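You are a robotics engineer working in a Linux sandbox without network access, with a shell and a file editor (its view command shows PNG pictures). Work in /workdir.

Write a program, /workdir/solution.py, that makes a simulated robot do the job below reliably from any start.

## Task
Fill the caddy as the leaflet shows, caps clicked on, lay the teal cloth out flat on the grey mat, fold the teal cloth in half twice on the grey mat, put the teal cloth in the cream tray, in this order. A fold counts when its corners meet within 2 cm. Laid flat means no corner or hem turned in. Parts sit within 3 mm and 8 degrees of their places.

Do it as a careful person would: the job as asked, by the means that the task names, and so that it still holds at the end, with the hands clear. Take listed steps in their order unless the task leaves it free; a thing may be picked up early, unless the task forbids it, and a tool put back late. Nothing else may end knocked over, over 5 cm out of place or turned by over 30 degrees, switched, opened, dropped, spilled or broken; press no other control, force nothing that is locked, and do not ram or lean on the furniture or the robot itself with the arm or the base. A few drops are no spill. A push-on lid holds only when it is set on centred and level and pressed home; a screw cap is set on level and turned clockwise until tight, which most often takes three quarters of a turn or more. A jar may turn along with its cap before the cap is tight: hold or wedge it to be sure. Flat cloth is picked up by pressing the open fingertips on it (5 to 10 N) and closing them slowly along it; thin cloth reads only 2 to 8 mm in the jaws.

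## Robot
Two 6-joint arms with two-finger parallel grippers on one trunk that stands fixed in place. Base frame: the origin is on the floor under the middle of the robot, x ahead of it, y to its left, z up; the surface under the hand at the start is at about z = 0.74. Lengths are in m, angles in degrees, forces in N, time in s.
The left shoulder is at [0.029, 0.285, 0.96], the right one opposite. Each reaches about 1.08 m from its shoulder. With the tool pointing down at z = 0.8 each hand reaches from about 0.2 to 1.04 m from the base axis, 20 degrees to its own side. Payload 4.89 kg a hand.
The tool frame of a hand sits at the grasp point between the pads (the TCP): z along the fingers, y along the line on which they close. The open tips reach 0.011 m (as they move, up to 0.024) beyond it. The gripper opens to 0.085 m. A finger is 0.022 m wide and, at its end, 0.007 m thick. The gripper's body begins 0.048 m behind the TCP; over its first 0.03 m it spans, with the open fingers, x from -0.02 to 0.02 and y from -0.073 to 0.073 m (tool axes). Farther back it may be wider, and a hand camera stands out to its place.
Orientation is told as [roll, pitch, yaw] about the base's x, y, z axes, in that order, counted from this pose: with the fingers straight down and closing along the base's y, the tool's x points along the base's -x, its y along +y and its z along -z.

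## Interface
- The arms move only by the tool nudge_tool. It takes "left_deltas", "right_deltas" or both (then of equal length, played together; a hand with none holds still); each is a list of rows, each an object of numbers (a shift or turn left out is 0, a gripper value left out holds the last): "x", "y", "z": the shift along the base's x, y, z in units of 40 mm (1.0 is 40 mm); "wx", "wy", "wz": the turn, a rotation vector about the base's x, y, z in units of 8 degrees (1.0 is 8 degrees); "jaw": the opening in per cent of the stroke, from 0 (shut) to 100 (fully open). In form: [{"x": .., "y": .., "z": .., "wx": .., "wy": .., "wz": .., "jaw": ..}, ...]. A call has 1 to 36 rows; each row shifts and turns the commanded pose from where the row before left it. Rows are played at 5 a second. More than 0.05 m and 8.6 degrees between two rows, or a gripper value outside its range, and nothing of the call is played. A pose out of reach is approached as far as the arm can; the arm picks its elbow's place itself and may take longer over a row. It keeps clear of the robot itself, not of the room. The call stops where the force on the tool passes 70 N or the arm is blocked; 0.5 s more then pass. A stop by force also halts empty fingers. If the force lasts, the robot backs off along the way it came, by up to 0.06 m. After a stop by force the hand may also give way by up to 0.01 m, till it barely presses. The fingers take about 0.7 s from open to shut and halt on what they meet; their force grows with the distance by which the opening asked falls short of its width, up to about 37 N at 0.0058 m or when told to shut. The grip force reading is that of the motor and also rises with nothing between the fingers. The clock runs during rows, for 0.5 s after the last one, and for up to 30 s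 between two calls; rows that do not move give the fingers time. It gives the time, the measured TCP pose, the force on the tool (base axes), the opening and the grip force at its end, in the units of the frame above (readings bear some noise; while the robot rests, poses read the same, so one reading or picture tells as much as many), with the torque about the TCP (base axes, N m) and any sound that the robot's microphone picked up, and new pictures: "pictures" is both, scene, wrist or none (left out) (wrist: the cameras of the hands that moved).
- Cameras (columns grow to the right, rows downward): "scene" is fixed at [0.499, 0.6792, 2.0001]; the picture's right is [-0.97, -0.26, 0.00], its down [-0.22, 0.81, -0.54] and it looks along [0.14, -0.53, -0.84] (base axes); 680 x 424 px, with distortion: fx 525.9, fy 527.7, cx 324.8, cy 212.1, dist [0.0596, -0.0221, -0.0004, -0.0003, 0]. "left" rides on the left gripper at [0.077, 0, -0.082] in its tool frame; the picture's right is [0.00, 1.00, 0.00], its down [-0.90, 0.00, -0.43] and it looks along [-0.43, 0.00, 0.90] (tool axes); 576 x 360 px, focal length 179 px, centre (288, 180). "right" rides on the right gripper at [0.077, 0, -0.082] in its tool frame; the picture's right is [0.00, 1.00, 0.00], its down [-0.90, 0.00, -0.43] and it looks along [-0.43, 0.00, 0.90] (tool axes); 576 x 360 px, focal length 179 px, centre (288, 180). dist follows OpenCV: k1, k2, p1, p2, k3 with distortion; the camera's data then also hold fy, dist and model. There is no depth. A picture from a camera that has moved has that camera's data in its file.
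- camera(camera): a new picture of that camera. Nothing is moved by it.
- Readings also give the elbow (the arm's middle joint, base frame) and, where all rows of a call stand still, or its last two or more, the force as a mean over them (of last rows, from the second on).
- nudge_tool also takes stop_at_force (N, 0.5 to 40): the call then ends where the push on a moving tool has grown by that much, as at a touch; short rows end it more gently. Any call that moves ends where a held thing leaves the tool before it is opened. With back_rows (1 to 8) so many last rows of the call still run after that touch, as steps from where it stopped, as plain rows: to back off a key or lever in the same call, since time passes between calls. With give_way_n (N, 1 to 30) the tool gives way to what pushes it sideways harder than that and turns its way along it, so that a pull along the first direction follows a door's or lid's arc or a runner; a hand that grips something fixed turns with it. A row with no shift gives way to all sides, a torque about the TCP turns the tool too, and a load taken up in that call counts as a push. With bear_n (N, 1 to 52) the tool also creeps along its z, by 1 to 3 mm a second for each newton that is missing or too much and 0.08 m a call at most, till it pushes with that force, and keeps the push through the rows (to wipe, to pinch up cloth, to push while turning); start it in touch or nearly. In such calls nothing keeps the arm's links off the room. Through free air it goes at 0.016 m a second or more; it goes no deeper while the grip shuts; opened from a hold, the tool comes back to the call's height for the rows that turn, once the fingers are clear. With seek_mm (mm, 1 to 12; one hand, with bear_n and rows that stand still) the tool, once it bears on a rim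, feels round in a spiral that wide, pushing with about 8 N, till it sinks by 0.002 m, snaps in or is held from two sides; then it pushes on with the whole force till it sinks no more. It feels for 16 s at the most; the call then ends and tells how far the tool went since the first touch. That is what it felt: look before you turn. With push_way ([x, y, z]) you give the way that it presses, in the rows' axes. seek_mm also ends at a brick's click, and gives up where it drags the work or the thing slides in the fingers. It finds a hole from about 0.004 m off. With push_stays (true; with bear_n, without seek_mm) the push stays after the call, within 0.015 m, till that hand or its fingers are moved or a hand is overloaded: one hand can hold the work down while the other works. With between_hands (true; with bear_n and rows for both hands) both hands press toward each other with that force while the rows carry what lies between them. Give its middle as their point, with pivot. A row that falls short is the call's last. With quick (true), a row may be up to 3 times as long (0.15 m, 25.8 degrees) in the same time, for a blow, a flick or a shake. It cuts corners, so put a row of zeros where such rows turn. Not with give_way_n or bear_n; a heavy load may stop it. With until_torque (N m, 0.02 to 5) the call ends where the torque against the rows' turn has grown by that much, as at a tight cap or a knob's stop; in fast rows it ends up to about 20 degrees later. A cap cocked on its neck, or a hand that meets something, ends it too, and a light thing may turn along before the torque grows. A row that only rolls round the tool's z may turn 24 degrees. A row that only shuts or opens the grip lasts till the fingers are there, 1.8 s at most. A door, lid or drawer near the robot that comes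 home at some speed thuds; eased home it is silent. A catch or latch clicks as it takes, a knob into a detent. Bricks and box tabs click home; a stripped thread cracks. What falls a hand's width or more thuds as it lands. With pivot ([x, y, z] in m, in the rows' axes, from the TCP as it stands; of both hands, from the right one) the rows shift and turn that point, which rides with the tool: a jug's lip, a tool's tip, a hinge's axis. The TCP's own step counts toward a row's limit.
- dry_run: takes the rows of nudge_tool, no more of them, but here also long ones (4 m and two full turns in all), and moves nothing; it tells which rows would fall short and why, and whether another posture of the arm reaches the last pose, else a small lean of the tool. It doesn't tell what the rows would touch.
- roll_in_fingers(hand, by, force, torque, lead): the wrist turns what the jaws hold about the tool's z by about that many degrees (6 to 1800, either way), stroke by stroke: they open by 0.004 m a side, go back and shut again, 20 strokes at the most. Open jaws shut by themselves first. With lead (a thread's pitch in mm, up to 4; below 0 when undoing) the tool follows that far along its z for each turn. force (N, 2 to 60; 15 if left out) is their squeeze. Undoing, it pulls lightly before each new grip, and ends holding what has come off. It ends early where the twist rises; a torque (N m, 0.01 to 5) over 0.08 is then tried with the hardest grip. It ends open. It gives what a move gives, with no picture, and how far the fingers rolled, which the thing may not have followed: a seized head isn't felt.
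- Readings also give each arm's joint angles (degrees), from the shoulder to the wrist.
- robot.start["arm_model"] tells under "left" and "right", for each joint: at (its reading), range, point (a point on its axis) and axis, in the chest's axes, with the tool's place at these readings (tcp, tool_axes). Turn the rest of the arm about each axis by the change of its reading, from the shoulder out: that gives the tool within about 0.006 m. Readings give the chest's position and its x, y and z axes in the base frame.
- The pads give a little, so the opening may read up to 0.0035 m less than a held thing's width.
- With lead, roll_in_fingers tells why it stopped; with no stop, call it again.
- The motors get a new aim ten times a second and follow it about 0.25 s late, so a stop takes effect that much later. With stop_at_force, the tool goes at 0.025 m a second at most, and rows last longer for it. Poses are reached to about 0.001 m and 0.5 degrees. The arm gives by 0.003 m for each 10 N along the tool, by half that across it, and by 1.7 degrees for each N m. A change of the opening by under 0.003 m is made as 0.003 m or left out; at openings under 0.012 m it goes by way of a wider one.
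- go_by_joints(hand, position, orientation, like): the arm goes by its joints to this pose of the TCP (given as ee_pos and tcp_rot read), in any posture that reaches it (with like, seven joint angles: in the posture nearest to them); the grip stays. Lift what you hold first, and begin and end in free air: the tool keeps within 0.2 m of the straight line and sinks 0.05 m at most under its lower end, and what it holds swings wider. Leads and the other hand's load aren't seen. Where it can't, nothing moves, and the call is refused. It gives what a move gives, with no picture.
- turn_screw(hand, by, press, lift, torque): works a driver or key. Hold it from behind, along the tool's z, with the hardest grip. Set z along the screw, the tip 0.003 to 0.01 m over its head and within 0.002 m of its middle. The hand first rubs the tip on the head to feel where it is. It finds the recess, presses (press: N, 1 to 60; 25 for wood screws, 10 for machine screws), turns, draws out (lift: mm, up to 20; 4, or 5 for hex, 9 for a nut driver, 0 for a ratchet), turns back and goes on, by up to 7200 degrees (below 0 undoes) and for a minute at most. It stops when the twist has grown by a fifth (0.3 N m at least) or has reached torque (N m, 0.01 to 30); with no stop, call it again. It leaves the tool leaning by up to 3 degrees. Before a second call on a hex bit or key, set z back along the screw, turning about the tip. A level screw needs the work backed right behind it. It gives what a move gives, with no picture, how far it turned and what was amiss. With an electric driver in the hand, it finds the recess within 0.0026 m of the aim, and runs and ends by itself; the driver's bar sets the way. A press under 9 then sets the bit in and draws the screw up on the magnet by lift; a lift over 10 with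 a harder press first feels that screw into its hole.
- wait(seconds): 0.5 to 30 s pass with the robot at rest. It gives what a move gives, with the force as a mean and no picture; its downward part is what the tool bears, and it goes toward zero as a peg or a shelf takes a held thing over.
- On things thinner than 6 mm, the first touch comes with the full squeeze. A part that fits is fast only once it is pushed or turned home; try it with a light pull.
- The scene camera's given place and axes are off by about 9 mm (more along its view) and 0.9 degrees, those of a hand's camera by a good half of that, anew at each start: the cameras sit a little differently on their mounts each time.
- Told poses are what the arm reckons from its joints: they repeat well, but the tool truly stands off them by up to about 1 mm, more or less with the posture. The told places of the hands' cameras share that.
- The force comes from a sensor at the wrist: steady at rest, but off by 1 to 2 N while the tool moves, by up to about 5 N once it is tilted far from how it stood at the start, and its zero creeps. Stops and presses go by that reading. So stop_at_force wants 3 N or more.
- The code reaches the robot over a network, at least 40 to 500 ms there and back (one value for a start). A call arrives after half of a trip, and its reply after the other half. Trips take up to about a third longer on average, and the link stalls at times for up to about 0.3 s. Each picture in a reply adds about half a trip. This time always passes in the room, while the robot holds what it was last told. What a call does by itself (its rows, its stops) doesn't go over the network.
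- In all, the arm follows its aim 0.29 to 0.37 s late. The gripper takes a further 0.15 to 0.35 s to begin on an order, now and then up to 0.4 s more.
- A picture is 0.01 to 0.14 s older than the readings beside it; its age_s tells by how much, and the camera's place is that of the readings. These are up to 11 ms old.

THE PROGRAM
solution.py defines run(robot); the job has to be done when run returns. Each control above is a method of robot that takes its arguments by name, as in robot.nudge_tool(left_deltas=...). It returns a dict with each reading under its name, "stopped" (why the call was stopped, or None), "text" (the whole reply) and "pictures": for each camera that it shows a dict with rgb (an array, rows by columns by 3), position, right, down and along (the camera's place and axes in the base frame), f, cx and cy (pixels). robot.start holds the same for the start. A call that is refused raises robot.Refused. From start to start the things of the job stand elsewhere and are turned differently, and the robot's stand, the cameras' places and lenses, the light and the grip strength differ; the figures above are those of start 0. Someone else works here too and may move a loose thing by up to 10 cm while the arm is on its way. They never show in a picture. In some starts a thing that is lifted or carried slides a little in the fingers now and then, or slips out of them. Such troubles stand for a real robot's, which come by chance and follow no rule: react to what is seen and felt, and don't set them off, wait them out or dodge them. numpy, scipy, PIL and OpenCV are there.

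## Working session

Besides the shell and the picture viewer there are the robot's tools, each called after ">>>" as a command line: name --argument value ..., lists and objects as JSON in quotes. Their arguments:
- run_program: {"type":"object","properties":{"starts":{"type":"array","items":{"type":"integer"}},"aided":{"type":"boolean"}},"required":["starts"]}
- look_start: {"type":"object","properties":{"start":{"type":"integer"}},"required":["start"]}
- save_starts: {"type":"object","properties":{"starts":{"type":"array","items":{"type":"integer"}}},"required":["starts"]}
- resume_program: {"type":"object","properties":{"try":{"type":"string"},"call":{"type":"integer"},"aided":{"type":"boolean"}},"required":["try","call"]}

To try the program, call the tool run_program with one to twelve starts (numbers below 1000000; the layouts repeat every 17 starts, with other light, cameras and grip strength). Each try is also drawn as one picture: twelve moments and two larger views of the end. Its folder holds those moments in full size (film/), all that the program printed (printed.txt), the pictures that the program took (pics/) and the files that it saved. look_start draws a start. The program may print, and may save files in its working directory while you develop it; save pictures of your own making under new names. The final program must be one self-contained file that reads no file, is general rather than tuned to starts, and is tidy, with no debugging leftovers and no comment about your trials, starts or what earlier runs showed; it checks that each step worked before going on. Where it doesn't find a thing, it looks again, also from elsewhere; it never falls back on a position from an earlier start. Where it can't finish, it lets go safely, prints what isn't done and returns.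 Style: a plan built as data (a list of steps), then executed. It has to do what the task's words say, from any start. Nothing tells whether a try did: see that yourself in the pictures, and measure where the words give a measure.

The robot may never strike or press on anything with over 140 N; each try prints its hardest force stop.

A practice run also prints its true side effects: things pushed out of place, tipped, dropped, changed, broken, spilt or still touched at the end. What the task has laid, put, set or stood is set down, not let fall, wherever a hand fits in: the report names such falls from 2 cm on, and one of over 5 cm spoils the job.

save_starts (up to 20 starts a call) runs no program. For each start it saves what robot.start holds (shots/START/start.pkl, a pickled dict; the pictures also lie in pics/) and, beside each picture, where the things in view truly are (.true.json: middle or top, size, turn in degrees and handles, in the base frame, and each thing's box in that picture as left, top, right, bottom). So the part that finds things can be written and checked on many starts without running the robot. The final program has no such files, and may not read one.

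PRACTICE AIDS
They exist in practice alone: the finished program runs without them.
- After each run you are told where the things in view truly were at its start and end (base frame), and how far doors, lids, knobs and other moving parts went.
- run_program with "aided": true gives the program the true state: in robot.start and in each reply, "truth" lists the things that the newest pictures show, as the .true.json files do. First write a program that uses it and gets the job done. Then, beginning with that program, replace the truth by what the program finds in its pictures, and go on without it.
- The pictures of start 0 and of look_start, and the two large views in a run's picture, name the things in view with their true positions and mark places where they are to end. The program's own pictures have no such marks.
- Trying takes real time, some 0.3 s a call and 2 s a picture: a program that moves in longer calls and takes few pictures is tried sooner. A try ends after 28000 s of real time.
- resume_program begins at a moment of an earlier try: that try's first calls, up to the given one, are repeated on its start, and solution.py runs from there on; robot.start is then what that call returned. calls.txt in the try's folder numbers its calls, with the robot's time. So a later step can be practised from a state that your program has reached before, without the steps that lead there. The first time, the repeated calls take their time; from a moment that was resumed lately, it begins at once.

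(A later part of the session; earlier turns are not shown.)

```bash
cd /workdir; cat dev/c_rig.py dev/e_room.py dev/g_cloth.py dev/h_handle.py
```

```text
# ---------------------------------------------------------------- moving the arms

Pose = namedtuple("Pose", "position axes gap", defaults=(None, None))
ROW_SHIFT, ROW_TURN, MOST_ROWS = 0.04, 8.0, 36


class Rig:
    """The robot, driven by absolute poses."""

    def __init__(self, robot):
        self.robot = robot
        self.reply = robot.start
        self.cameras = {name: Camera() for name in HANDS + ("scene",)}
        self.models = {hand: ArmModel(robot.start["arm_model"][hand], robot.start["chest position"],
                                      robot.start["chest axes"]) for hand in HANDS}

    def position(self, hand):
        return np.array(self.reply[hand + "_ee_pos"], float)

    def axes(self, hand):
        return Rotation.from_euler("xyz", self.reply[hand + "_tcp_rot"], degrees=True).as_matrix() @ FINGERS_DOWN

    def gap(self, hand):
        return self.reply[hand + "_finger_gap"]

    def force(self, hand):
        return np.array(self.reply.get(hand + "_mean force", self.reply[hand + "_contact_force"]), float)

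    def reaches(self, hand, position, axes):
        model = self.models[hand]
        return model.solve(np.asarray(position), axes, model.zero) is not None

    def leaning(self, hand, positions, yaw=0.0, lean=(0.0, 0.0)):
        """Fingers-down axes, leant away from the shoulder no more than it takes to reach all the positions."""
        positions = np.atleast_2d(positions)
        outward = unit(positions.mean(0)[:2] - self.models[hand].points[0, :2])
        for degrees in range(0, 56, 5):
            axes = down(yaw, np.add(lean, outward * degrees))
            if all(self.reaches(hand, p, axes) for p in positions):
                return axes
        return axes

    def rows(self, paths, step, still):
        """Rows that take each hand through its poses; the hands pass their n-th poses together."""
        now = {hand: Pose(self.position(hand), self.axes(hand), self.gap(hand)) for hand in paths}
        rows = {hand: [] for hand in paths}
        for k in range(max(map(len, paths.values()))):
            legs = {}
            for hand, path in paths.items():
                goal, here = path[min(k, len(path) - 1)], now[hand]
                now[hand] = Pose(*(old if new is None else new for old, new in zip(here, goal)))
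                legs[hand] = (now[hand].position - here.position, self.twist(here.axes, now[hand].axes), goal.gap)
            count = max(1, *(int(np.ceil(max(np.linalg.norm(shift) / step, np.linalg.norm(twist) / ROW_TURN) - 1e-6))
                             for shift, twist, _ in legs.values()))
            for hand, (shift, twist, gap) in legs.items():
                row = dict(zip(("x", "y", "z", "wx", "wy", "wz"),
                               (np.r_[shift / ROW_SHIFT, twist / ROW_TURN] / count).tolist()))
                if gap is not None:
                    row["jaw"] = float(np.clip(100 * gap / STROKE, 0, 100))
                rows[hand] += [dict(row) for _ in range(count)]
        return {hand: rows[hand] + [{} for _ in range(still)] for hand in paths}

    @staticmethod
    def twist(start, goal):
        """The turn between two tool attitudes that doesn't pass the end of the wrist's range."""
        vector = rotvec(goal @ start.T)
        change = bearing(-goal[:, 0]) - bearing(-start[:, 0])
        if abs(change) > 170 and change * vector[2] < 0 and np.linalg.norm(vector) > 90:
            return vector - 360 * unit(vector)
        return vector

    def play(self, rows, **options):
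        count = len(next(iter(rows.values())))
        for first in range(0, count, MOST_ROWS):
            part = {hand + "_deltas": own[first:first + MOST_ROWS] for hand, own in rows.items()}
            self.reply = self.robot.nudge_tool(**part, **options)
            if self.reply["stopped"]:
                return False
        return True

    def move(self, step=ROW_SHIFT, still=0, options=None, **paths):
        """Moves hands through poses (one or a list each); False if the robot stopped on the way."""
        paths = {hand: [path] if isinstance(path, Pose) else path for hand, path in paths.items()}
        return self.play(self.rows(paths, step, still), **(options or {}))

    def go(self, hand, *poses, step=ROW_SHIFT, still=0, **options):
        return self.move(step, still, options, **{hand: list(poses)})

    def set_gap(self, **gaps):
        self.play({hand: [{"jaw": float(np.clip(100 * gap / STROKE, 0, 100))}] for hand, gap in gaps.items()})

    def view(self, name, picture):
        return View(picture, self.cameras[name], self.gap(name) if name in HANDS else None)

    def look(self, name):
        return self.view(name, self.robot.camera(camera=name)["pictures"][name])


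# ---------------------------------------------------------------- the workplace

TRAVEL_Z = 0.93


class Workplace:
    """The robot and what it knows of the table."""

    def __init__(self, robot):
        self.rig = Rig(robot)
        self.mat = self.table = self.caddy = self.tray = None
        self.standing = {}
        self.placed = {}

    def spot(self, ahead, left):
        """A point of the table, counted from the middle of the mat."""
        return self.mat.centre + frame(self.mat.yaw) @ [ahead, left]

    def grid(self, cell):
        corners = np.array([self.spot(x, y) for x in (self.table.low[0], self.table.high[0])
                            for y in (self.table.low[1], self.table.high[1])])
        return Grid(corners.min(0), corners.max(0), cell)

    def hover(self, hand, xy, z, yaw=0.0, gap=STROKE, lean=(0.0, 0.0)):
        return Pose(at(xy, z), self.rig.leaning(hand, at(xy, z), yaw, lean), gap)

    def travel(self, hand, pose, height=TRAVEL_Z):
        """The way to a pose over everything that stands on the table."""
        here, goal = self.rig.position(hand), pose.position
        if dist(here[:2], goal[:2]) < 0.01:
            return [pose]
        way = []
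        if here[2] < height - 0.01:
            way.append(Pose(at(here, height)))
        if goal[2] < height - 0.01:
            way.append(pose._replace(position=at(goal, height)))
        return way + [pose]

    def look_from(self, hand, pose, height=TRAVEL_Z):
        self.rig.go(hand, *self.travel(hand, pose, height), still=1)
        return self.rig.look(hand)

    def parked(self, hand, gap=STROKE):
        return self.hover(hand, self.spot(-0.17, 0.38 * SIDE[hand]), 1.0, gap=gap)


def get_bearings(place):
    """Finds the mat and the table, and learns on the mat's edges how the hand cameras sit."""
    rig = place.rig
    views = [rig.view(name, picture) for name, picture in rig.robot.start["pictures"].items()]
    for ahead in (0.45, 0.6, 0.7):
        place.mat = find_mat(views)
        if place.mat:
            break
        rig.move(still=1, **{hand: place.hover(hand, (ahead, 0.25 * SIDE[hand]), 1.1) for hand in HANDS})
        views = [rig.look(name) for name in rig.cameras]
    if not place.mat:
        raise Failed("the grey mat is not to be seen")

    views, mats = {hand: [] for hand in HANDS}, {}
    for shift in (0.0, 0.03, -0.04):
        for ahead, out, z, yaw, lean in ((-0.04, 0.17, 1.0, 0, 0), (-0.04, 0.17, 0.94, 75, 0), (0.0, 0.17, 0.89, 0, -20),
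                                         (-0.04, 0.17, 0.94, -75, 0), (-0.1, 0.3, 0.98, 0, -10)):
            rig.move(still=2, **{hand: place.hover(hand, place.spot(ahead + shift, out * SIDE[hand]), z, yaw * SIDE[hand],
                                                   lean=(lean, 0)) for hand in HANDS})
            for hand in HANDS:
                views[hand].append(rig.look(hand))
        mats = {hand: calibrate(rig.cameras[hand], views[hand], place.mat) for hand in HANDS}
        if all(mats.values()):
            place.mat = Square(*np.array([np.mean(values, 0) for values in zip(*mats.values())], object))
            place.table = find_table(views["left"] + views["right"], place.mat)
            note(place.mat, place.table[1:], [rig.cameras[h].mount for h in HANDS])  #DEV
            return
    raise Failed("the hand cameras can't be lined up on the mat")


# ---------------------------------------------------------------- seeing the cloth

CLOTH_SIDE = 0.28
CLOTH_Z = MAT_Z + 0.001
Tip = namedtuple("Tip", "xy inward angle hems")


class Outline:
    """The cloth's silhouette on the table, as a closed line of evenly spaced points."""
    STEP = 0.002

    def __init__(self, grid, likeness):
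        self.grid = grid
        labels, count = ndimage.label(cv2.morphologyEx((likeness > 0.5).astype(np.uint8), cv2.MORPH_OPEN, disc(1.5)))
        self.mask = ndimage.binary_fill_holes(labels == 1 + np.argmax(np.bincount(labels.ravel(), minlength=2)[1:]))
        self.area = self.mask.sum() * grid.cell ** 2
        if self.area < 0.001:
            self.points = None
            return
        self.centre = grid.xy[self.mask].mean(0)
        line = max(cv2.findContours(self.mask.astype(np.uint8), cv2.RETR_EXTERNAL, cv2.CHAIN_APPROX_NONE)[0], key=len)
        line = ndimage.gaussian_filter1d(grid.low + line[:, 0, ::-1] * grid.cell, 1.0, axis=0, mode="wrap")
        if cv2.contourArea(line.astype(np.float32), oriented=True) < 0:
            line = line[::-1]
        way = np.r_[0, np.cumsum(np.linalg.norm(np.diff(line, axis=0), axis=1))]
        self.points = np.column_stack([np.interp(np.arange(0, way[-1], self.STEP), way, line[:, k]) for k in (0, 1)])

    def along(self, index, length):
        return self.points[(index + int(round(length / self.STEP))) % len(self.points)]

    def tip(self, index, length=0.03):
        xy = self.points[index]
        hems = [unit(self.along(index, s * length) - self.along(index, s * 0.004)) for s in (1, -1)]
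        angle = (bearing(hems[1]) - bearing(hems[0])) % 360
        return Tip(xy, heading(bearing(hems[0]) + angle / 2), angle, hems)

    def end(self, way, slack=0.02):
        """The sharpest point among those that lie farthest this way."""
        reach = self.points @ way
        near = np.flatnonzero(reach > reach.max() - slack)
        return self.tip(min(near, key=lambda k: self.tip(k, 0.016).angle - 1500 * reach[k]))


def see_cloth(place, views, around=None, reach=0.3):
    grid = place.grid(0.002) if around is None else Grid(around - reach, around + reach, 0.001)
    outline = Outline(grid, overhead(views, grid, "teal", CLOTH_Z))
    return outline if outline.points is not None else None


def show(name, view, outline, marks=(), around=None, reach=0.25):  #DEV
    around = outline.centre if around is None else around  #DEV
    grid = Grid(around - reach, around + reach, reach / 200)  #DEV
    image = np.clip(view.sample(grid.pixels(view, CLOTH_Z)), 0, 255).astype(np.uint8)[::-1, ::-1, ::-1].copy()  #DEV
    dot = lambda xy: tuple(399 - int(v) for v in np.round(grid.index(xy))[::-1])  #DEV
    if outline is not None:  #DEV
        for p in outline.points[::3]: cv2.circle(image, dot(p), 0, (0, 255, 255))  #DEV
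    for p in marks: cv2.circle(image, dot(p), 3, (0, 0, 255), -1)  #DEV
    t = getattr(globals().get('SPY'), 'truth', {}).get('teal cloth')  #DEV
    for k, p in enumerate(t['own_corners'] if t else []):  #DEV
        q = view.on_plane(view.project(np.array(p)), CLOTH_Z)  #DEV
        cv2.circle(image, dot(q), 4, (255, 0, 255), 1); cv2.putText(image, str(k), dot(q + [0, .008]), 0, .4, (255, 0, 255))  #DEV
    keep(name, image)  #DEV


# ---------------------------------------------------------------- handling the cloth

PINCH_GAP = 0.034
TIPS = tip_reach(0.0)


def look_over(place, hand, xy, z=0.93):
    return place.look_from(hand, place.hover(hand, xy + [0.04, 0.0], z), z)


def closing_along(way, about=0.0):
    """The yaw at which the fingers close along this direction."""
    return about + wrap(bearing(way) - 90 - about, 180)


def pinch(place, hand, xy, yaw, gap=PINCH_GAP, force=7, lean=(0.0, 0.0)):
    """Presses the open finger tips on the cloth and closes them along it."""
    rig = place.rig
    axes = rig.leaning(hand, [at(xy, 0.76), at(xy, 0.84)], yaw, lean)

    def tips_at(z):
        return at(xy, z) - tip_reach(gap) * axes[:, 2]

    rig.go(hand, *place.travel(hand, Pose(tips_at(0.8), axes, gap), 0.86))
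    rig.go(hand, Pose(tips_at(MAT_Z + 0.014)), step=0.02, still=1)
    rig.go(hand, Pose(tips_at(TABLE_Z - 0.01)), step=0.004, stop_at_force=4)
    closing = [{"jaw": float(100 * g / STROKE)} for g in np.linspace(gap, 0, 8)[1:]]
    rig.play({hand: [{}] * 3 + closing + [{}] * 3}, bear_n=force, push_way=[0, 0, -1])
    rig.go(hand, Pose(rig.position(hand) + 0.012 * UP, gap=0.0), step=0.006, still=2)
    return rig.gap(hand)


def holding(place, hand, xy, height, yaw, lean=(0.0, 0.0)):
    """The pose with the shut finger tips so high over this point of the mat."""
    tips = at(xy, MAT_Z + height)
    axes = place.rig.leaning(hand, tips + TIPS * UP, yaw, lean)
    return Pose(tips - TIPS * axes[:, 2], axes)


def yaw_of(rig, hand):
    return bearing(rig.axes(hand)[:, 1]) - 90


def release(place, *hands, gap=0.04):
    rig = place.rig
    rig.set_gap(**{hand: gap for hand in hands})
    rig.move(0.02, **{hand: Pose(rig.position(hand) + 0.08 * UP) for hand in hands})
```

```bash
cd /workdir; cat dev/d_parts.py; cat dev/devlog.py
```

```text
# ---------------------------------------------------------------- finding the caddy and its parts

# A part is round. Its bands run from the top down, in mm: (colour, upper height, radius, lower height, radius).
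# grip is the height at which the finger tips take it, and socket the colour of its place in the caddy.
Part = namedtuple("Part", "name socket radius height grip bands")


def part(name, socket, grip, *bands):
    return Part(name, socket, max(max(b[2], b[4]) for b in bands) / 1000, bands[0][1] / 1000, grip / 1000, bands)


def bottle(name, colour, radius, height):
    return part(name, colour, height - 38, ("pale", height, 7, height - 13, 7),
                (colour, height - 13, radius - 3, height - 15.5, radius), (colour, height - 15.5, radius, 36, radius),
                ("pale", 36, radius, 15, radius), (colour, 15, radius, 0, radius))


def cap(colour, radius):
    return part(colour + " cap", colour, 4, (colour, 20, radius, 0, radius))


BOTTLES = {"green": bottle("lens polish bottle", "green", 13, 65), "red": bottle("alcohol bottle", "red", 15, 73),
           "blue": bottle("screen spray bottle", "blue", 17, 83)}
CAPS = {"green": cap("green", 11), "red": cap("red", 13), "blue": cap("blue", 15)}
TOOLS = [
    part("putty pot", "pale", 22, ("pale", 42, 16, 35, 16), ("pale", 35, 16, 32, 19), ("pale", 32, 19, 0, 19)),
    part("air blower", "orange", 23, (None, 82, 2, 54, 4), ("orange", 54, 11, 40, 21), ("orange", 40, 21, 0, 21)),
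    part("swab tube", "yellow", 28, ("pale", 54, 11.5, 47, 11.5), ("yellow", 47, 11.5, 44, 14),
         ("yellow", 44, 14, 37, 14), ("pale", 37, 14, 16, 14), ("yellow", 16, 14, 0, 14)),
    part("lens brush", "purple", 24, (None, 69, 8, 62, 10), (None, 62, 10, 42, 7.5), ("purple", 42, 9, 39, 11),
         ("purple", 39, 11, 0, 11))]
PARTS = [*BOTTLES.values(), *CAPS.values(), *TOOLS]

# Sockets by colour: the place in the caddy's own axes and the radius of the coloured rim.
SOCKETS = {"pale": (-0.028, -0.079, 0.0225), "purple": (-0.028, -0.027, 0.0145), "orange": (-0.028, 0.027, 0.0245),
           "yellow": (-0.028, 0.081, 0.0175), "green": (0.028, -0.06, 0.0165), "red": (0.028, 0.0, 0.0185),
           "blue": (0.028, 0.06, 0.0205)}
CADDY_HALF = np.array([0.058, 0.108])
RIM_Z, SOCKET_FLOOR_Z = TABLE_Z + 0.02, TABLE_Z + 0.004


class Caddy(namedtuple("Caddy", "centre yaw")):
    def socket(self, colour):
        x, y, _ = SOCKETS[colour]
        return self.centre + x * heading(self.yaw) + y * heading(self.yaw + 90)

    def covers(self, xy, margin=0.0):
        local = (xy - self.centre) @ frame(self.yaw)
        return np.all(np.abs(local) < CADDY_HALF + margin, -1)


def overhead(views, grid, colour, z):
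    """A colour's likeness on the level z, averaged over the views that see each cell."""
    total, count = 0.0, 0.0
    for view in views:
        pixels = grid.pixels(view, z)
        seen = view.sees(pixels)
        total, count = total + view.sample(pixels, view.colour(colour)) * seen, count + seen
    return (total / np.maximum(count, 1)).astype(np.float32)


def ring_mean(image, grid, inner, outer):
    reach = int(outer / grid.cell) + 1
    radius = np.hypot(*np.mgrid[-reach:reach + 1, -reach:reach + 1]) * grid.cell
    kernel = ((radius >= inner) & (radius <= outer)).astype(np.float32)
    return cv2.filter2D(image, -1, kernel / kernel.sum(), borderType=cv2.BORDER_CONSTANT)


def find_table(views, mat):
    """The outline of the table top: the rectangle around the wood that joins the mat."""
    grid = Grid(mat.centre - [0.6, 1.0], mat.centre + [0.6, 1.0], 0.005)
    wood = cv2.morphologyEx((overhead(views, grid, "wood", TABLE_Z) > 0.5).astype(np.uint8), cv2.MORPH_OPEN, disc(2))
    labels, _ = ndimage.label(wood | (np.abs(grid.xy - mat.centre).max(-1) < MAT_SIDE / 2 + 0.02))
    top = (labels == labels[tuple(grid.index(mat.centre).astype(int))]) & (wood > 0)
    local = (grid.xy[top] - mat.centre) @ frame(mat.yaw)
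    return Table(mat, *np.percentile(local, [0.2, 99.8], axis=0))


class Table(namedtuple("Table", "mat low high")):
    def covers(self, xy, margin=0.0):
        local = (xy - self.mat.centre) @ frame(self.mat.yaw)
        return np.all((local > self.low - margin) & (local < self.high + margin), -1)


def find_caddy(views, grid):
    """The caddy, roughly: where the rims of all colours stand in their pattern."""
    rims = {}
    for colour, (_, _, radius) in SOCKETS.items():
        image = overhead(views, grid, colour, RIM_Z)
        rims[colour] = (ring_mean(image, grid, radius - 0.003, radius + 0.002)
                        - ring_mean(image, grid, radius + 0.004, radius + 0.008))
    found = []
    for yaw in np.arange(-180, 180, 3.0):
        origin = Caddy(np.zeros(2), yaw)
        score = sum(ndimage.shift(rim, -np.round(origin.socket(colour) / grid.cell), order=0)
                    for colour, rim in rims.items()) / len(rims)
        found.append((score.max(), yaw, grid.best(score)))
    score, yaw, centre = max(found, key=lambda f: f[0])
    find_caddy.score = score  #DEV
    return Caddy(centre, yaw) if score > 0.13 else None


def fit_caddy(view, caddy):
    """The caddy's exact place from the rims in a close view; None if they aren't about where they were."""
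    angles = np.arange(0, 360, 7.5)
    spokes = np.column_stack([np.cos(np.radians(angles)), np.sin(np.radians(angles))])
    bright = view.rgb.max(2)
    values = np.r_[caddy.centre, caddy.yaw]
    for reach, tolerance in ((0.007, 0.0015), (0.003, 0.0005), (0.0025, 0.0003)):
        now, steps, marks = Caddy(values[:2], values[2]), np.linspace(-reach, reach, 29), {}
        for colour, (_, _, radius) in SOCKETS.items():
            def pixels(offset):
                points = now.socket(colour) + spokes[:, None] * (radius + steps + offset)[:, None]
                return view.project(lifted(points, RIM_Z))
            middle = pixels(0)
            ridge = view.sample(middle, bright) - np.maximum(*(view.sample(pixels(o), bright) for o in (-0.003, 0.003)))
            ridge = ridge * (view.sample(middle, view.colour(colour)) > 0.3) * view.sees(middle)
            weight = np.clip(ridge - 0.5 * ridge.max(1, keepdims=True), 0, None) + 1e-9
            points = now.socket(colour) + spokes * (radius + weight @ steps / weight.sum(1))[:, None]
            marks[colour] = points[ridge.max(1) > 15]

        def misfit(v):
            return np.concatenate([np.linalg.norm(points - Caddy(v[:2], v[2]).socket(colour), axis=1) - SOCKETS[colour][2]
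                                   for colour, points in marks.items()])

        if sum(map(len, marks.values())) < 40:
            return None
        fit = least_squares(misfit, values, loss="cauchy", f_scale=tolerance, x_scale=[0.001, 0.001, 1])
        values = fit.x
    fit_caddy.fit = fit; fit_caddy.marks = marks  #DEV
    return Caddy(values[:2], values[2]) if np.sum(np.abs(fit.fun) < 0.0007) >= 45 else None


def draw_part(view, thing, foot):
    """How the part would look standing there: the picture's window, its colours in it, and the rim around it."""
    box = np.array(np.meshgrid([-1, 1], [-1, 1], [0, 1])).reshape(3, -1).T
    corners = view.project(foot + box * [thing.radius + 0.007, thing.radius + 0.007, thing.height])
    low, high = np.floor(corners.min(0)).astype(int), np.ceil(corners.max(0)).astype(int)
    if np.any(high - low > 260):
        return None
    fine = (np.stack(np.meshgrid(np.arange(2 * (high[0] - low[0])), np.arange(2 * (high[1] - low[1]))), -1) - 0.5) / 2
    rays = view.rays(low + fine)
    slope = (rays[..., :2] / np.minimum(rays[..., 2:], -1e-3)).astype(np.float32)
    free, nearest, layers = np.ones(fine.shape[:2], bool), np.inf, {}
    for colour, top, top_radius, bottom, bottom_radius in thing.bands:
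        gap = np.inf
        for share in np.linspace(0, 1, int(top - bottom) // 2 + 2):
            z = foot[2] + (top + share * (bottom - top)) / 1000
            offset = slope * np.float32(z - view.origin[2]) + (view.origin[:2] - foot[:2]).astype(np.float32)
            gap = np.minimum(gap, np.hypot(offset[..., 0], offset[..., 1])
                             - np.float32(top_radius + share * (bottom_radius - top_radius)) / 1000)
        if colour:
            layers[colour] = layers.get(colour, False) | (free & (gap < 0))
        free, nearest = free & (gap >= 0), np.minimum(nearest, gap)

    def shrink(mask):
        return cv2.resize(mask.astype(np.float32), tuple(high - low), interpolation=cv2.INTER_AREA)

    return low, {colour: shrink(mask) for colour, mask in layers.items()}, shrink(nearest < 0.005)


def match_part(view, thing, foot, reach):
    """Shifts the part's drawing by up to reach pixels to where it fits best: the new foot and the fit, 0 to 1."""
    drawn = draw_part(view, thing, foot)
    if drawn is None:
        return foot, None
    low, layers, near = drawn
    window = np.stack(np.meshgrid(np.arange(-reach, near.shape[1] + reach), np.arange(-reach, near.shape[0] + reach)), -1)
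    seen = view.sample(window + low, view.clear)
    body = sum(layers.values())
    if cv2.matchTemplate(seen, body, cv2.TM_CCORR)[reach, reach] < 0.6 * body.sum():
        return foot, None
    score, weights = 0.0, 0.0
    for colour, layer in layers.items():
        image = view.sample(window + low, view.colour(colour)) * seen
        region = near if colour != "pale" or len(layers) == 1 else body
        weight = np.sqrt(layer.sum()) * (0.7 if colour == "pale" else 1.0)
        both = cv2.matchTemplate(image, layer, cv2.TM_CCORR)
        either = cv2.matchTemplate(image, region, cv2.TM_CCORR) + cv2.matchTemplate(seen, layer, cv2.TM_CCORR)
        score, weights = score + weight * 2 * both / (either + 1), weights + weight
    score = score / weights
    if list(layers) == ["pale"]:
        outline = cv2.morphologyEx(body, cv2.MORPH_GRADIENT, disc(1))
        edges = view.sample(window + low, view.colour("edge"))
        score = score * (0.3 + 0.7 * cv2.matchTemplate(edges, outline, cv2.TM_CCORR) / outline.sum())
    row, column = np.unravel_index(np.argmax(score), score.shape)
    shift = np.array([column, row], float) - reach
    for axis, line, k in ((0, score[row], column), (1, score[:, column], row)):
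        if 0 < k < 2 * reach:
            shift[axis] += 0.5 * (line[k - 1] - line[k + 1]) / min(line[k - 1] - 2 * line[k] + line[k + 1], -1e-9)
    level = foot + 0.7 * thing.height * UP
    return at(view.on_plane(view.project(level) + shift, level[2]), foot[2]), float(score.max())


def fit_part(view, thing, foot, reach=8):
    for pixels in (reach, 2, 1):
        foot, quality = match_part(view, thing, foot, pixels)
        if quality is None:
            return foot, 0.0
    return foot, quality


def find_part(views, grid, thing, allowed):
    """The place, among the allowed cells, that looks most like the part standing on the table, and how much so."""
    coloured = [band for band in thing.bands if band[0]]
    score = 0.0
    for colour in dict.fromkeys(band[0] for band in coloured):
        _, top, _, _, radius = next(band for band in coloured if band[0] == colour)
        image = overhead(views, grid, colour, TABLE_Z + top / 1000)
        score = score + (ring_mean(image, grid, 0, radius / 1000)
                         - 0.7 * ring_mean(image, grid, radius / 1000 + 0.004, radius / 1000 + 0.01))
    score, found = score * allowed, []
    for _ in range(4):
        xy = grid.best(score)
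        score[np.linalg.norm(grid.xy - xy, axis=-1) < 0.015] = 0
        fits = [fit for fit in (match_part(view, thing, at(xy, TABLE_Z), 3) for view in views) if fit[1] is not None]
        if fits:
            quality = np.array([q for _, q in fits])
            found.append((quality.sum() / (len(fits) + 0.15), np.median([foot[:2] for foot, _ in fits], 0)))
    return max(found, key=lambda f: f[0])[::-1] if found else (None, 0.0)



import pickle as _pickle, time as _time, traceback as _tb, builtins as _bi, sys as _sys
class _Spy:
    def __init__(s, robot):
        s._r=robot; s.start=robot.start; s.Refused=robot.Refused; s.n=0; s.f=open('log.pkl','wb'); s.t=open('log.txt','w'); s.truth={}
        s._put(('start',{},robot.start))
    def _put(s,e):
        name,k,r=e; r=dict(r)
        for t in r.get('truth',[]): s.truth[t['name']+('_top' if 'top' in t else '')]=t
        if r.get('pictures'):
            r['pictures']={c:{**{a:b for a,b in p.items() if a!='rgb'},'png':cv2.imencode('.png',np.asarray(p['rgb']))[1]} for c,p in r['pictures'].items()}
        _pickle.dump((name,k,r),s.f); s.f.flush()
    def note(s,*a):
        with np.printoptions(precision=4,suppress=True): _bi.print('#',s.n,*a,file=s.t,flush=True)
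    def __getattr__(s,name):
        fn=getattr(s._r,name)
        def call(**k):
            r=fn(**k); s.n+=1; s._put((name,k,r))
            who=_sys._getframe(1); names=[]
            while who and len(names)<7: names.append(who.f_code.co_name); who=who.f_back
            names=[n for n in names if n not in('play','move','go','look','run','_run','<module>','<listcomp>','<genexpr>')][:2]
            line=f"{s.n} {r.get('time','')} {name[:5]} {'<'.join(names)} {k.get('camera','')}"
            for h in('left','right'):
                if h+'_deltas' in k or (name=='wait'): line+=f" {h[0].upper()} {r[h+'_ee_pos']} {r[h+'_tcp_rot']} F{r.get(h+'_mean force',r[h+'_contact_force'])} g{r[h+'_finger_gap']} {r[h+'_grasp_force']}"
            known=('time','left_','right_','chest','left joints','right joints','taken')
            line+=' '+' | '.join(l.replace('the force on the tool changed by as much as was asked; the commanded pose now lies on the row','TOUCH@').split('@')[0][:150] for l in r['text'].split('\n') if not l.startswith(known+('stops so far','hardest')))
            c=[t for t in r.get('truth',[]) if t['name']=='teal cloth']
            if c and CLOTHLOG: line+=f"\n      cloth {c[0]['own_corners']} {c[0]['lies_open']} {c[0]['top_z']}"
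            _bi.print(line,file=s.t,flush=True)
            return r
        return call
CLOTHLOG=True
SPY=None
def note(*a):
    if SPY: SPY.note(*a)
    else: _bi.print(*a)
def keep(name,img):
    if SPY: cv2.imwrite(f'{SPY.n:04d}_{name}.png',img)
_run=run
def run(robot):
    global SPY
    SPY=_Spy(robot); t=_time.time()
    try: _run(SPY)
    except Exception: note(_tb.format_exc()); _bi.print('CRASH',_tb.format_exc()[-400:])
    _bi.print('real',round(_time.time()-t))
def resume(robot, folder):
    import os
    L=[]
    with open('/workdir/runs/'+folder+'/log.pkl','rb') as f:
        while len(L)<60:
            try: e=_pickle.load(f)
            except Exception: break
            for p in (e[2].get('pictures') or {}).values():
                if 'png' in p: p['rgb']=cv2.imdecode(p.pop('png'),1)
            L.append(e)
    class Fake:
        start=L[0][2]; n=0
        def __getattr__(s,name):
            def call(**k):
                s.n+=1; return L[s.n][2]
            return call
    place=Workplace(Fake()); get_bearings(place)
    place.rig.robot=robot; place.rig.reply=robot.wait(seconds=0.5)
    return place
def cloth_truth(place,name='scene'):
    place.rig.look(name); t=SPY.truth['teal cloth']; return np.array(t['own_corners'])
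```

```bash
cd /workdir; cat dev/f_caddy.py dev/x_util.py dev/x_c1.py dev/x_c5.py dev/x_c6.py dev/x_caddy.py; cat lg.sh sheet.py
```

```text
# ---------------------------------------------------------------- filling the caddy

WORKER = "right"
CAMERA_BEHIND = 0.077
JAW_ROOM = 0.016
CAP_OVERLAP = 0.013
TRIES = 5


def survey(place, wanted, wide=False):
    """Looks over the caddy's end of the table and notes where the caddy and the loose parts stand."""
    rounds = [((-0.02, -0.24, 0.97), (-0.02, -0.48, 0.97)), ((-0.12, -0.36, 0.93), (0.04, -0.38, 0.99)),
              ((-0.06, -0.06, 0.99), (-0.06, -0.58, 0.99))]
    grid, views = place.grid(0.002), []
    grid = Grid(grid.low, (grid.xy[-1, -1, 0], place.spot(0, 0.3)[1]), grid.cell)
    for number, spots in enumerate(rounds):
        views += [place.look_from(WORKER, place.hover(WORKER, place.spot(x, y), z)) for x, y, z in spots]
        if wide and number == 0:
            continue
        if place.caddy is None:
            place.caddy = find_caddy(views, grid)
        if place.caddy is None:
            continue
        allowed = place.table.covers(grid.xy) & ~place.caddy.covers(grid.xy)
        for thing in PARTS:
            if thing not in place.placed:
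                xy, quality = find_part(views, grid, thing, allowed)
                note('survey', thing.name, xy, round(quality, 2))  #DEV
                if quality > 0.45:
                    place.standing[thing] = xy
        if wanted is None or wanted in place.standing:
            return
    raise Failed(f"the {wanted.name if place.caddy and wanted else 'caddy'} is not to be seen")


def pitched(yaw, pitch):
    return down(yaw, pitch * heading(yaw))


def look_down_on(place, xy, yaw, z, gap=STROKE):
    """A picture with the camera right over the point, or as near to that as the arm reaches."""
    for offset in (CAMERA_BEHIND, 0.05, 0.02):
        pose = Pose(at(xy + offset * heading(yaw), z), down(yaw), gap)
        if place.rig.reaches(WORKER, pose.position, pose.axes):
            return place.look_from(WORKER, pose, z)
    return place.look_from(WORKER, place.hover(WORKER, xy, z, yaw, gap), z)


def measure_caddy(place):
    for _ in range(3):
        if place.caddy is None:
            survey(place, None)
        view = look_down_on(place, place.caddy.centre - [0.02, 0.0], 0.0, 0.89)
        place.caddy = fit_caddy(view, place.caddy)
        if place.caddy:
            return view
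    raise Failed("the caddy's sockets can't be made out")


def widest_above(thing, height):
    radii = [max(r1, r2) / 1000 for _, top, r1, _, r2 in thing.bands if top / 1000 > height]
    return max(radii, default=None)


def grasp_yaw(place, thing, xy, pitch):
    """The turn of the hand that keeps the fingers and their links farthest from the part's neighbours."""
    half = thing.radius + JAW_ROOM / 2
    boxes = [(thing.grip - 0.004, (0.012, half + 0.014)), (thing.grip + 0.034, (0.02, half + 0.032))]
    others = [(other, spot, 0.0) for other, spot in place.standing.items() if other != thing]
    others += [(other, place.caddy.socket(other.socket), z - TABLE_Z) for other, z in place.placed.items()]

    def room(yaw):
        least = 0.015
        for height, size in boxes:
            behind = np.array([(height - thing.grip) * np.tan(np.radians(pitch)), 0.0])
            circles = [(spot, widest_above(other, height - raised)) for other, spot, raised in others]
            if height < RIM_Z - TABLE_Z:
                circles += [(place.caddy.socket(colour), rim + 0.002) for colour, (_, _, rim) in SOCKETS.items()]
            for spot, radius in circles:
                if radius:
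                    outside = np.abs((spot - xy) @ frame(yaw) + behind) - size
                    least = min(least, np.linalg.norm(np.maximum(outside, 0)) + min(outside.max(), 0) - radius)
        return least - 2e-5 * abs(yaw)

    return max(np.arange(-90, 91, 7.5), key=room)


def pick_up(place, thing, pitch):
    """Takes the part from the table. Gives the TCP's height over the part's foot, or None if it isn't in the hand."""
    rig = place.rig
    if thing not in place.standing:
        survey(place, thing)
    xy = place.standing[thing]
    yaw, gap = grasp_yaw(place, thing, xy, pitch), 2 * thing.radius + JAW_ROOM
    foot, quality = fit_part(look_down_on(place, xy, yaw, 0.885, gap), thing, at(xy, TABLE_Z), 14)
    note('pick', thing.name, yaw, foot, round(quality, 2))  #DEV
    if quality < 0.62:
        del place.standing[thing]
        return None
    place.standing[thing] = foot[:2]

    axes = pitched(yaw, pitch)
    tips = foot + (thing.grip + 0.011 * np.sin(np.radians(pitch))) * UP
    grasp = tips - tip_reach(2 * thing.radius) * axes[:, 2]
    if thing.height > 0.03:
        grasp[:2] -= 0.006 * np.tan(np.radians(pitch)) * heading(yaw) * -1
    rig.go(WORKER, Pose(at(grasp, 0.885), axes), Pose(grasp + (thing.height - thing.grip + 0.012) * UP), still=1)
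    seen, quality = fit_part(rig.look(WORKER), thing, foot, 6)
    note('hover', (seen - foot) * 1000, round(quality, 2))  #DEV
    if quality < 0.5 or dist(seen, foot) > 0.005 or not rig.go(WORKER, Pose(grasp), step=0.01, stop_at_force=6):
        rig.go(WORKER, Pose(at(rig.position(WORKER), 0.885)))
        return None
    rig.go(WORKER, Pose(grasp), still=1)
    rig.set_gap(**{WORKER: 2 * thing.radius - 0.008})
    height = rig.position(WORKER)[2] - TABLE_Z
    offset = axes.T @ (foot - grasp)
    del place.standing[thing]
    if holds(place, thing):
        rig.go(WORKER, Pose(grasp + 0.02 * UP), step=0.01)
        rig.go(WORKER, Pose(at(grasp, 0.865 + height)))
    if holds(place, thing):
        return offset
    rig.set_gap(**{WORKER: gap})
    rig.go(WORKER, Pose(at(grasp, TRAVEL_Z)))
    return None


def holds(place, thing):
    return -0.0055 < place.rig.gap(WORKER) - 2 * thing.radius < 0.003


def pitch_for(place, thing):
    """How far the fingers must point forward for the arm to reach the part's place in the caddy."""
    xy = place.caddy.socket(thing.socket)
    for pitch in (0, 5, 10, 15, 20):
        if place.rig.reaches(WORKER, at(xy + [0.004, 0], 0.89 + thing.grip), pitched(place.caddy.yaw, pitch)):
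            break
    return pitch


def let_go(place, thing):
    rig = place.rig
    rig.set_gap(**{WORKER: 2 * thing.radius + 0.009})
    here = rig.position(WORKER)
    rig.go(WORKER, Pose(here + (thing.height - thing.grip + 0.01) * UP), step=0.015)
    rig.go(WORKER, Pose(at(here, 0.89)))


def set_in_socket(place, thing):
    rig = place.rig
    for _ in range(TRIES):
        pitch = pitch_for(place, thing)
        offset = pick_up(place, thing, pitch)
        if offset is None:
            continue
        axes = pitched(place.caddy.yaw, pitch)

        def over(z):
            return at(place.caddy.socket(thing.socket), z) - axes @ offset

        rig.go(WORKER, Pose(over(0.865), axes), still=1)
        view = rig.look(WORKER)
        caddy = fit_caddy(view, place.caddy)
        note('caddy', caddy, 'inhand', fit_part(view, thing, rig.position(WORKER) + rig.axes(WORKER) @ offset, 6), rig.position(WORKER) + rig.axes(WORKER) @ offset)  #DEV
        rig.go(WORKER, Pose(over(RIM_Z + 0.012)), still=1)
        rig.go(WORKER, Pose(over(RIM_Z + 0.008), axes), still=1)
        rig.go(WORKER, Pose(over(SOCKET_FLOOR_Z - 0.004)), step=0.003, stop_at_force=4)
        note('seat', (rig.position(WORKER) - over(SOCKET_FLOOR_Z)) * 1000)  #DEV
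        let_go(place, thing)
        place.placed[thing] = SOCKET_FLOOR_Z
        view = measure_caddy(place)
        foot, quality = fit_part(view, thing, at(place.caddy.socket(thing.socket), SOCKET_FLOOR_Z), 4)
        note('placed', thing.name, (foot[:2] - place.caddy.socket(thing.socket)) * 1000, round(quality, 2), place.caddy)  #DEV
        return
    raise Failed(f"the {thing.name} can't be put in")


def put_cap_on(place, colour):
    rig, thing, host = place.rig, CAPS[colour], BOTTLES[colour]
    seat = SOCKET_FLOOR_Z + host.height - CAP_OVERLAP
    for _ in range(TRIES):
        pitch = pitch_for(place, host)
        xy = place.caddy.socket(colour)
        neck, quality = fit_part(look_down_on(place, xy, 0.0, 0.885), host, at(xy, SOCKET_FLOOR_Z), 4)
        note('neck', (neck[:2] - xy) * 1000, quality)  #DEV
        offset = pick_up(place, thing, pitch)
        if offset is None:
            continue
        axes = pitched(place.caddy.yaw, pitch)

        def over(z):
            return at(neck, z) - axes @ offset

        rig.go(WORKER, Pose(over(0.865), axes), still=1)
        view = rig.look(WORKER)
        note('inhand', fit_part(view, thing, rig.position(WORKER) + rig.axes(WORKER) @ offset, 6), rig.position(WORKER) + rig.axes(WORKER) @ offset)  #DEV
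        rig.go(WORKER, Pose(over(seat + CAP_OVERLAP + 0.01)), still=1)
        rig.go(WORKER, Pose(over(seat + CAP_OVERLAP + 0.006), axes), still=1)
        rig.go(WORKER, Pose(over(seat - 0.004)), step=0.002, stop_at_force=4)
        note('touch', (rig.position(WORKER) - over(seat)) * 1000)  #DEV
        for force in (10, 18, 28):
            rig.play({WORKER: [{}] * 5}, bear_n=force, push_way=[0, 0, -1])
            note('press', force, (rig.position(WORKER) - over(seat)) * 1000)  #DEV
        rig.go(WORKER, Pose(rig.position(WORKER) + 0.008 * UP), step=0.003)
        let_go(place, thing)
        place.placed[thing] = seat
        view = measure_caddy(place)
        return
    raise Failed(f"the {thing.name} can't be put on")


def overview(place,name,hand='left'):
    rig=place.rig
    rig.move(**{hand:place.travel(hand,place.hover(hand,place.spot(0,0),.98)),OTHER[hand]:place.travel(OTHER[hand],place.parked(OTHER[hand]))},still=1)
    view=rig.look(hand)
    o=see_cloth(place,[view],place.spot(0,0)); t=SPY.truth.get('teal cloth',{}); note(name,round(o.area,4),t.get('own_corners'),t.get('lies_open'),t.get('top_z'))
    show(name,view,o,[],place.spot(0,0),.2)
    return o
def corners(o): return {(a,b):o.end(unit([a,b]),.01) for a in (1,-1) for b in (1,-1)}
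def handpics(place,name):
    ims=[np.clip(place.rig.look(h).raw[90:290,188:388,::-1],0,255).astype(np.uint8) for h in HANDS]
    keep(name,np.vstack([cv2.resize(i,(400,400))[100:300] for i in ims]))
def pinch2(place,spots,yaws,gap,force=8):
    rig=place.rig; axes={h:rig.leaning(h,[at(spots[h],.76),at(spots[h],.82)],yaws[h]) for h in spots}
    def tips(z): return {h:Pose(at(spots[h],z)-tip_reach(gap)*axes[h][:,2],axes[h],gap) for h in spots}
    rig.move(**{h:place.travel(h,p,.86) for h,p in tips(.8).items()})
    rig.move(.015,still=1,**tips(MAT_Z+.005))
    rig.play({h:[{}]*5 for h in spots},bear_n=force,push_way=[0,0,-1])
    closing = [{"jaw": float(100 * g / STROKE)} for g in np.linspace(gap, 0, 8)[1:]]
    rig.play({h:closing+[{}]*2 for h in spots},bear_n=force,push_way=[0,0,-1])
    rig.move(.006,still=2,**{h:Pose(rig.position(h)+.015*UP,gap=0.0) for h in spots})
    note('gaps',[rig.gap(h) for h in spots])
def trail(place, hand):
    rig, s = place.rig, SIDE[hand]
    yaw = yaw_of(rig, hand)
    here = rig.position(hand)
    rig.go(hand, holding(place, hand, here[:2], 0.25, yaw), holding(place, hand, place.spot(-0.08, -0.12 * s), 0.43, yaw), still=3)
    rig.look('scene')
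    rig.go(hand, holding(place, hand, place.spot(-0.08, -0.12 * s), 0.39, yaw),
           holding(place, hand, place.spot(-0.08, 0.19 * s), 0.1, yaw), holding(place, hand, place.spot(-0.08, 0.26 * s), 0.1, yaw), step=0.025)
    other = OTHER[hand]
    view = look_over(place, other, place.spot(-0.08, -0.07 * s), 0.9)
    outline = see_cloth(place, [view], place.spot(-0.08, 0))
    tip = outline.end(np.array([0, -s]))
    note('tip', tip, dist(at(tip.xy, MAT_Z), rig.position(hand) - TIPS * UP))
    show('trail', view, outline, [tip.xy], place.spot(-0.08, 0.03 * s))
    return outline, tip

def put_down(place, hand):
    rig = place.rig
    rig.go(hand, holding(place, hand, rig.position(hand)[:2], 0.015, yaw_of(rig, hand)), step=0.025)
    release(place, hand)
    rig.go(hand, *place.travel(hand, place.parked(hand)))

def run(robot):
    place=Workplace(robot); rig=place.rig
    get_bearings(place)
    rig.move(**{h: place.parked(h) for h in HANDS})
    view=look_over(place,'left',place.spot(-.12,.3),.95)
    o=see_cloth(place,[view]); o=see_cloth(place,[view],o.centre)
    ks=[k for k in range(len(o.points)) if place.table.covers(o.points[k],-.02)]
    tip=o.tip(min(ks,key=lambda k:abs(o.tip(k,.016).angle)+abs(o.tip(k).angle-90)))
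    show('heap',view,o,[tip.xy]); note(tip)
    note('gap',pinch(place,'left',tip.xy+.018*tip.inward,closing_along(tip.inward)))
    o,tip=trail(place,'left')
    note('gap',pinch(place,'right',tip.xy+.018*tip.inward,closing_along(tip.inward)))
    put_down(place,'left')
    o,tip=trail(place,'right')
    note('gap',pinch(place,'left',tip.xy+.018*tip.inward,closing_along(tip.inward)))
    put_down(place,'right')
    o,tip=trail(place,'left')
    k=int(np.argmin(np.linalg.norm(o.points-tip.xy,axis=1)))
    opts=[o.tip((k+int(s*.055/o.STEP))%len(o.points),.015) for s in (1,-1)]
    hem=min(opts,key=lambda t:abs(t.angle-180)); note(opts)
    note('gap',pinch(place,'right',hem.xy+.014*hem.inward,closing_along(hem.inward)))
    def both(x,h,w): return {hd:holding(place,hd,place.spot(x,w/2*SIDE[hd]),h,yaw_of(rig,hd)) for hd in HANDS}
    w=dist(rig.position('left'),rig.position('right')); note('w',w)
    rig.move(**both(0.05,.28,w-.03),still=3); note(rig.force('left'),rig.force('right'))
    for ww in np.arange(w-.02,.37,.01):
        rig.move(**both(0.05,.28,ww),still=3); f=rig.force('right')[1]-rig.force('left')[1]; note('stretch',ww,f,rig.gap('left'),rig.gap('right'))
        if f>3: break
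    rig.look('scene')
    ww-=.01
    rig.move(.025,**both(0.05,.22,ww)); rig.move(.025,**both(-.15,.03,ww));rig.move(.025,**both(-.18,.015,ww))
    release(place,'right')
    view=look_over(place,'right',place.spot(0,-.05),.93)
    o=see_cloth(place,[view],place.spot(-.05,0)); tip=o.end(np.array([1.,0])); note(tip)
    show('triangle',view,o,[tip.xy],place.spot(-.05,0))
def run(robot):
    place=resume(robot,'008_start7'); rig=place.rig
    o=overview(place,'before','right'); c=corners(o)
    for way,gap,a in ((1,.038,.013),(-1,.038,.013)):
        rig.move(**{h:place.travel(h,place.hover(h,place.spot(0.0,.17*SIDE[h]),.9)) for h in HANDS})
        side=unit(c[way,1].xy-c[way,-1].xy); out=across(side)*-way
        spots={h:c[way,int(SIDE[h])].xy-out*(a+gap/2)-side*SIDE[h]*.014 for h in HANDS}
        pinch2(place,spots,{h:closing_along(out,-90*SIDE[h]) for h in HANDS},gap)
        for h in HANDS:
            for k in range(2):
                if rig.gap(h)<.0006: pinch2(place,{h:spots[h]-out*.004},{h:closing_along(out,-90*SIDE[h])},gap+.008)
        w=dist(*spots.values())
        def both(x,h,w=w): return {hd:holding(place,hd,place.spot(x,w/2*SIDE[hd]),h,-90*SIDE[hd]) for hd in HANDS}
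        rig.move(**both(0.0,.2)); rig.move(**both(-.16*way,.31),still=3); note(rig.force('left'),rig.force('right'))
        rig.move(.02,**both(-.16*way,.24)); rig.move(.02,**both(.03*way,.05));rig.move(.015,**both(.085*way,.016),still=1); handpics(place,'low')
        rig.move(.006,**both(.085*way,.003),still=1)
        rig.play({h:[{}]*4 for h in HANDS},bear_n=5,push_way=[0,0,-1]); handpics(place,'down')
        G=gap+.014
        rig.play({h:[{'x':way*.1}]*3+[{'jaw':100*g/STROKE,'x':way*G/7/2/.04} for g in np.linspace(0,G,8)[1:]]+[{}]*3 for h in HANDS},bear_n=5,push_way=[0,0,-1])
        handpics(place,'open')
        rig.move(.02,**{h:Pose(rig.position(h)+.08*UP) for h in HANDS})
        o=overview(place,'laid'); c=corners(o)
def run(robot):
    place=resume(robot,'008_start7'); rig=place.rig
    o=overview(place,'before','right'); c=corners(o)
    for a,b in ((-1,1),(1,1),(-1,-1),(1,-1)):
        hand='left' if b>0 else 'right'; other=OTHER[hand]
        out=unit([a,b]); corner=c[a,b].xy
        anchor=corner-out*.27; 
        yaw=closing_along(out); note("stroke",a,b)
        rig.move(**{other:place.travel(other,holding(place,other,anchor,.03,0)._replace(gap=0.016),.86),hand:place.travel(hand,holding(place,hand,corner-out*.08,.03,yaw)._replace(gap=0.016),.86)})
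        rig.move(.01,still=1,**{other:holding(place,other,anchor,.003,0),hand:holding(place,hand,corner-out*.08,.004,yaw)})
        rig.play({other:[{}]*5},bear_n=10,push_way=[0,0,-1],push_stays=True)
        rig.play({hand:[{}]*5},bear_n=2.5,push_way=[0,0,-1])
        rig.go(hand,Pose(rig.position(hand)+at(out*.12,0)),step=.008,bear_n=2.5,push_way=[0,0,-1])
        rig.move(.02,**{h:Pose(rig.position(h)+.08*UP) for h in HANDS})
        o=overview(place,'laid',hand); c=corners(o)
def run(robot):
    global CLOTHLOG; CLOTHLOG=False
    place=Workplace(robot)
    get_bearings(place)
    survey(place,None)
    measure_caddy(place)
    for t in BOTTLES.values(): set_in_socket(place,t)
    for c in CAPS: put_cap_on(place,c)
    for t in TOOLS: set_in_socket(place,t)
#!/bin/bash
# lg.sh dir pattern width
grep -E "$2" $1/log.txt | sed 's/<_run_code//g;s/_run_code//;s/<_run_module_as_main//;s/np.float64//g;s/ nudge / /' | cut -c1-${3:-200}
import sys,glob,logs
from mont import mont
import cv2,numpy as np
# sheet.py RUN pattern cols scale [starts]
n=int(sys.argv[1]); pat=sys.argv[2]; cols=int(sys.argv[3]); sc=float(sys.argv[4]); only=sys.argv[5:]
ims=[];lab=[]
for d in logs.runs(n):
    s=d.split('start')[-1]
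    if only and s not in only: continue
    fs=sorted(f for p in pat.split(',') for f in glob.glob(d+'/[0-9][0-9][0-9][0-9]_'+p+'.png'))
    for f in fs: ims.append(f); lab.append(s+' '+f.split('/')[-1][:-4].lstrip('0'))
    while len(ims)%cols and len(sys.argv)>0 and not pat.endswith('+'): ims.append(np.zeros((10,10,3),np.uint8)); lab.append('')
mont(ims,cols,'v/a.png',sc,lab)
```

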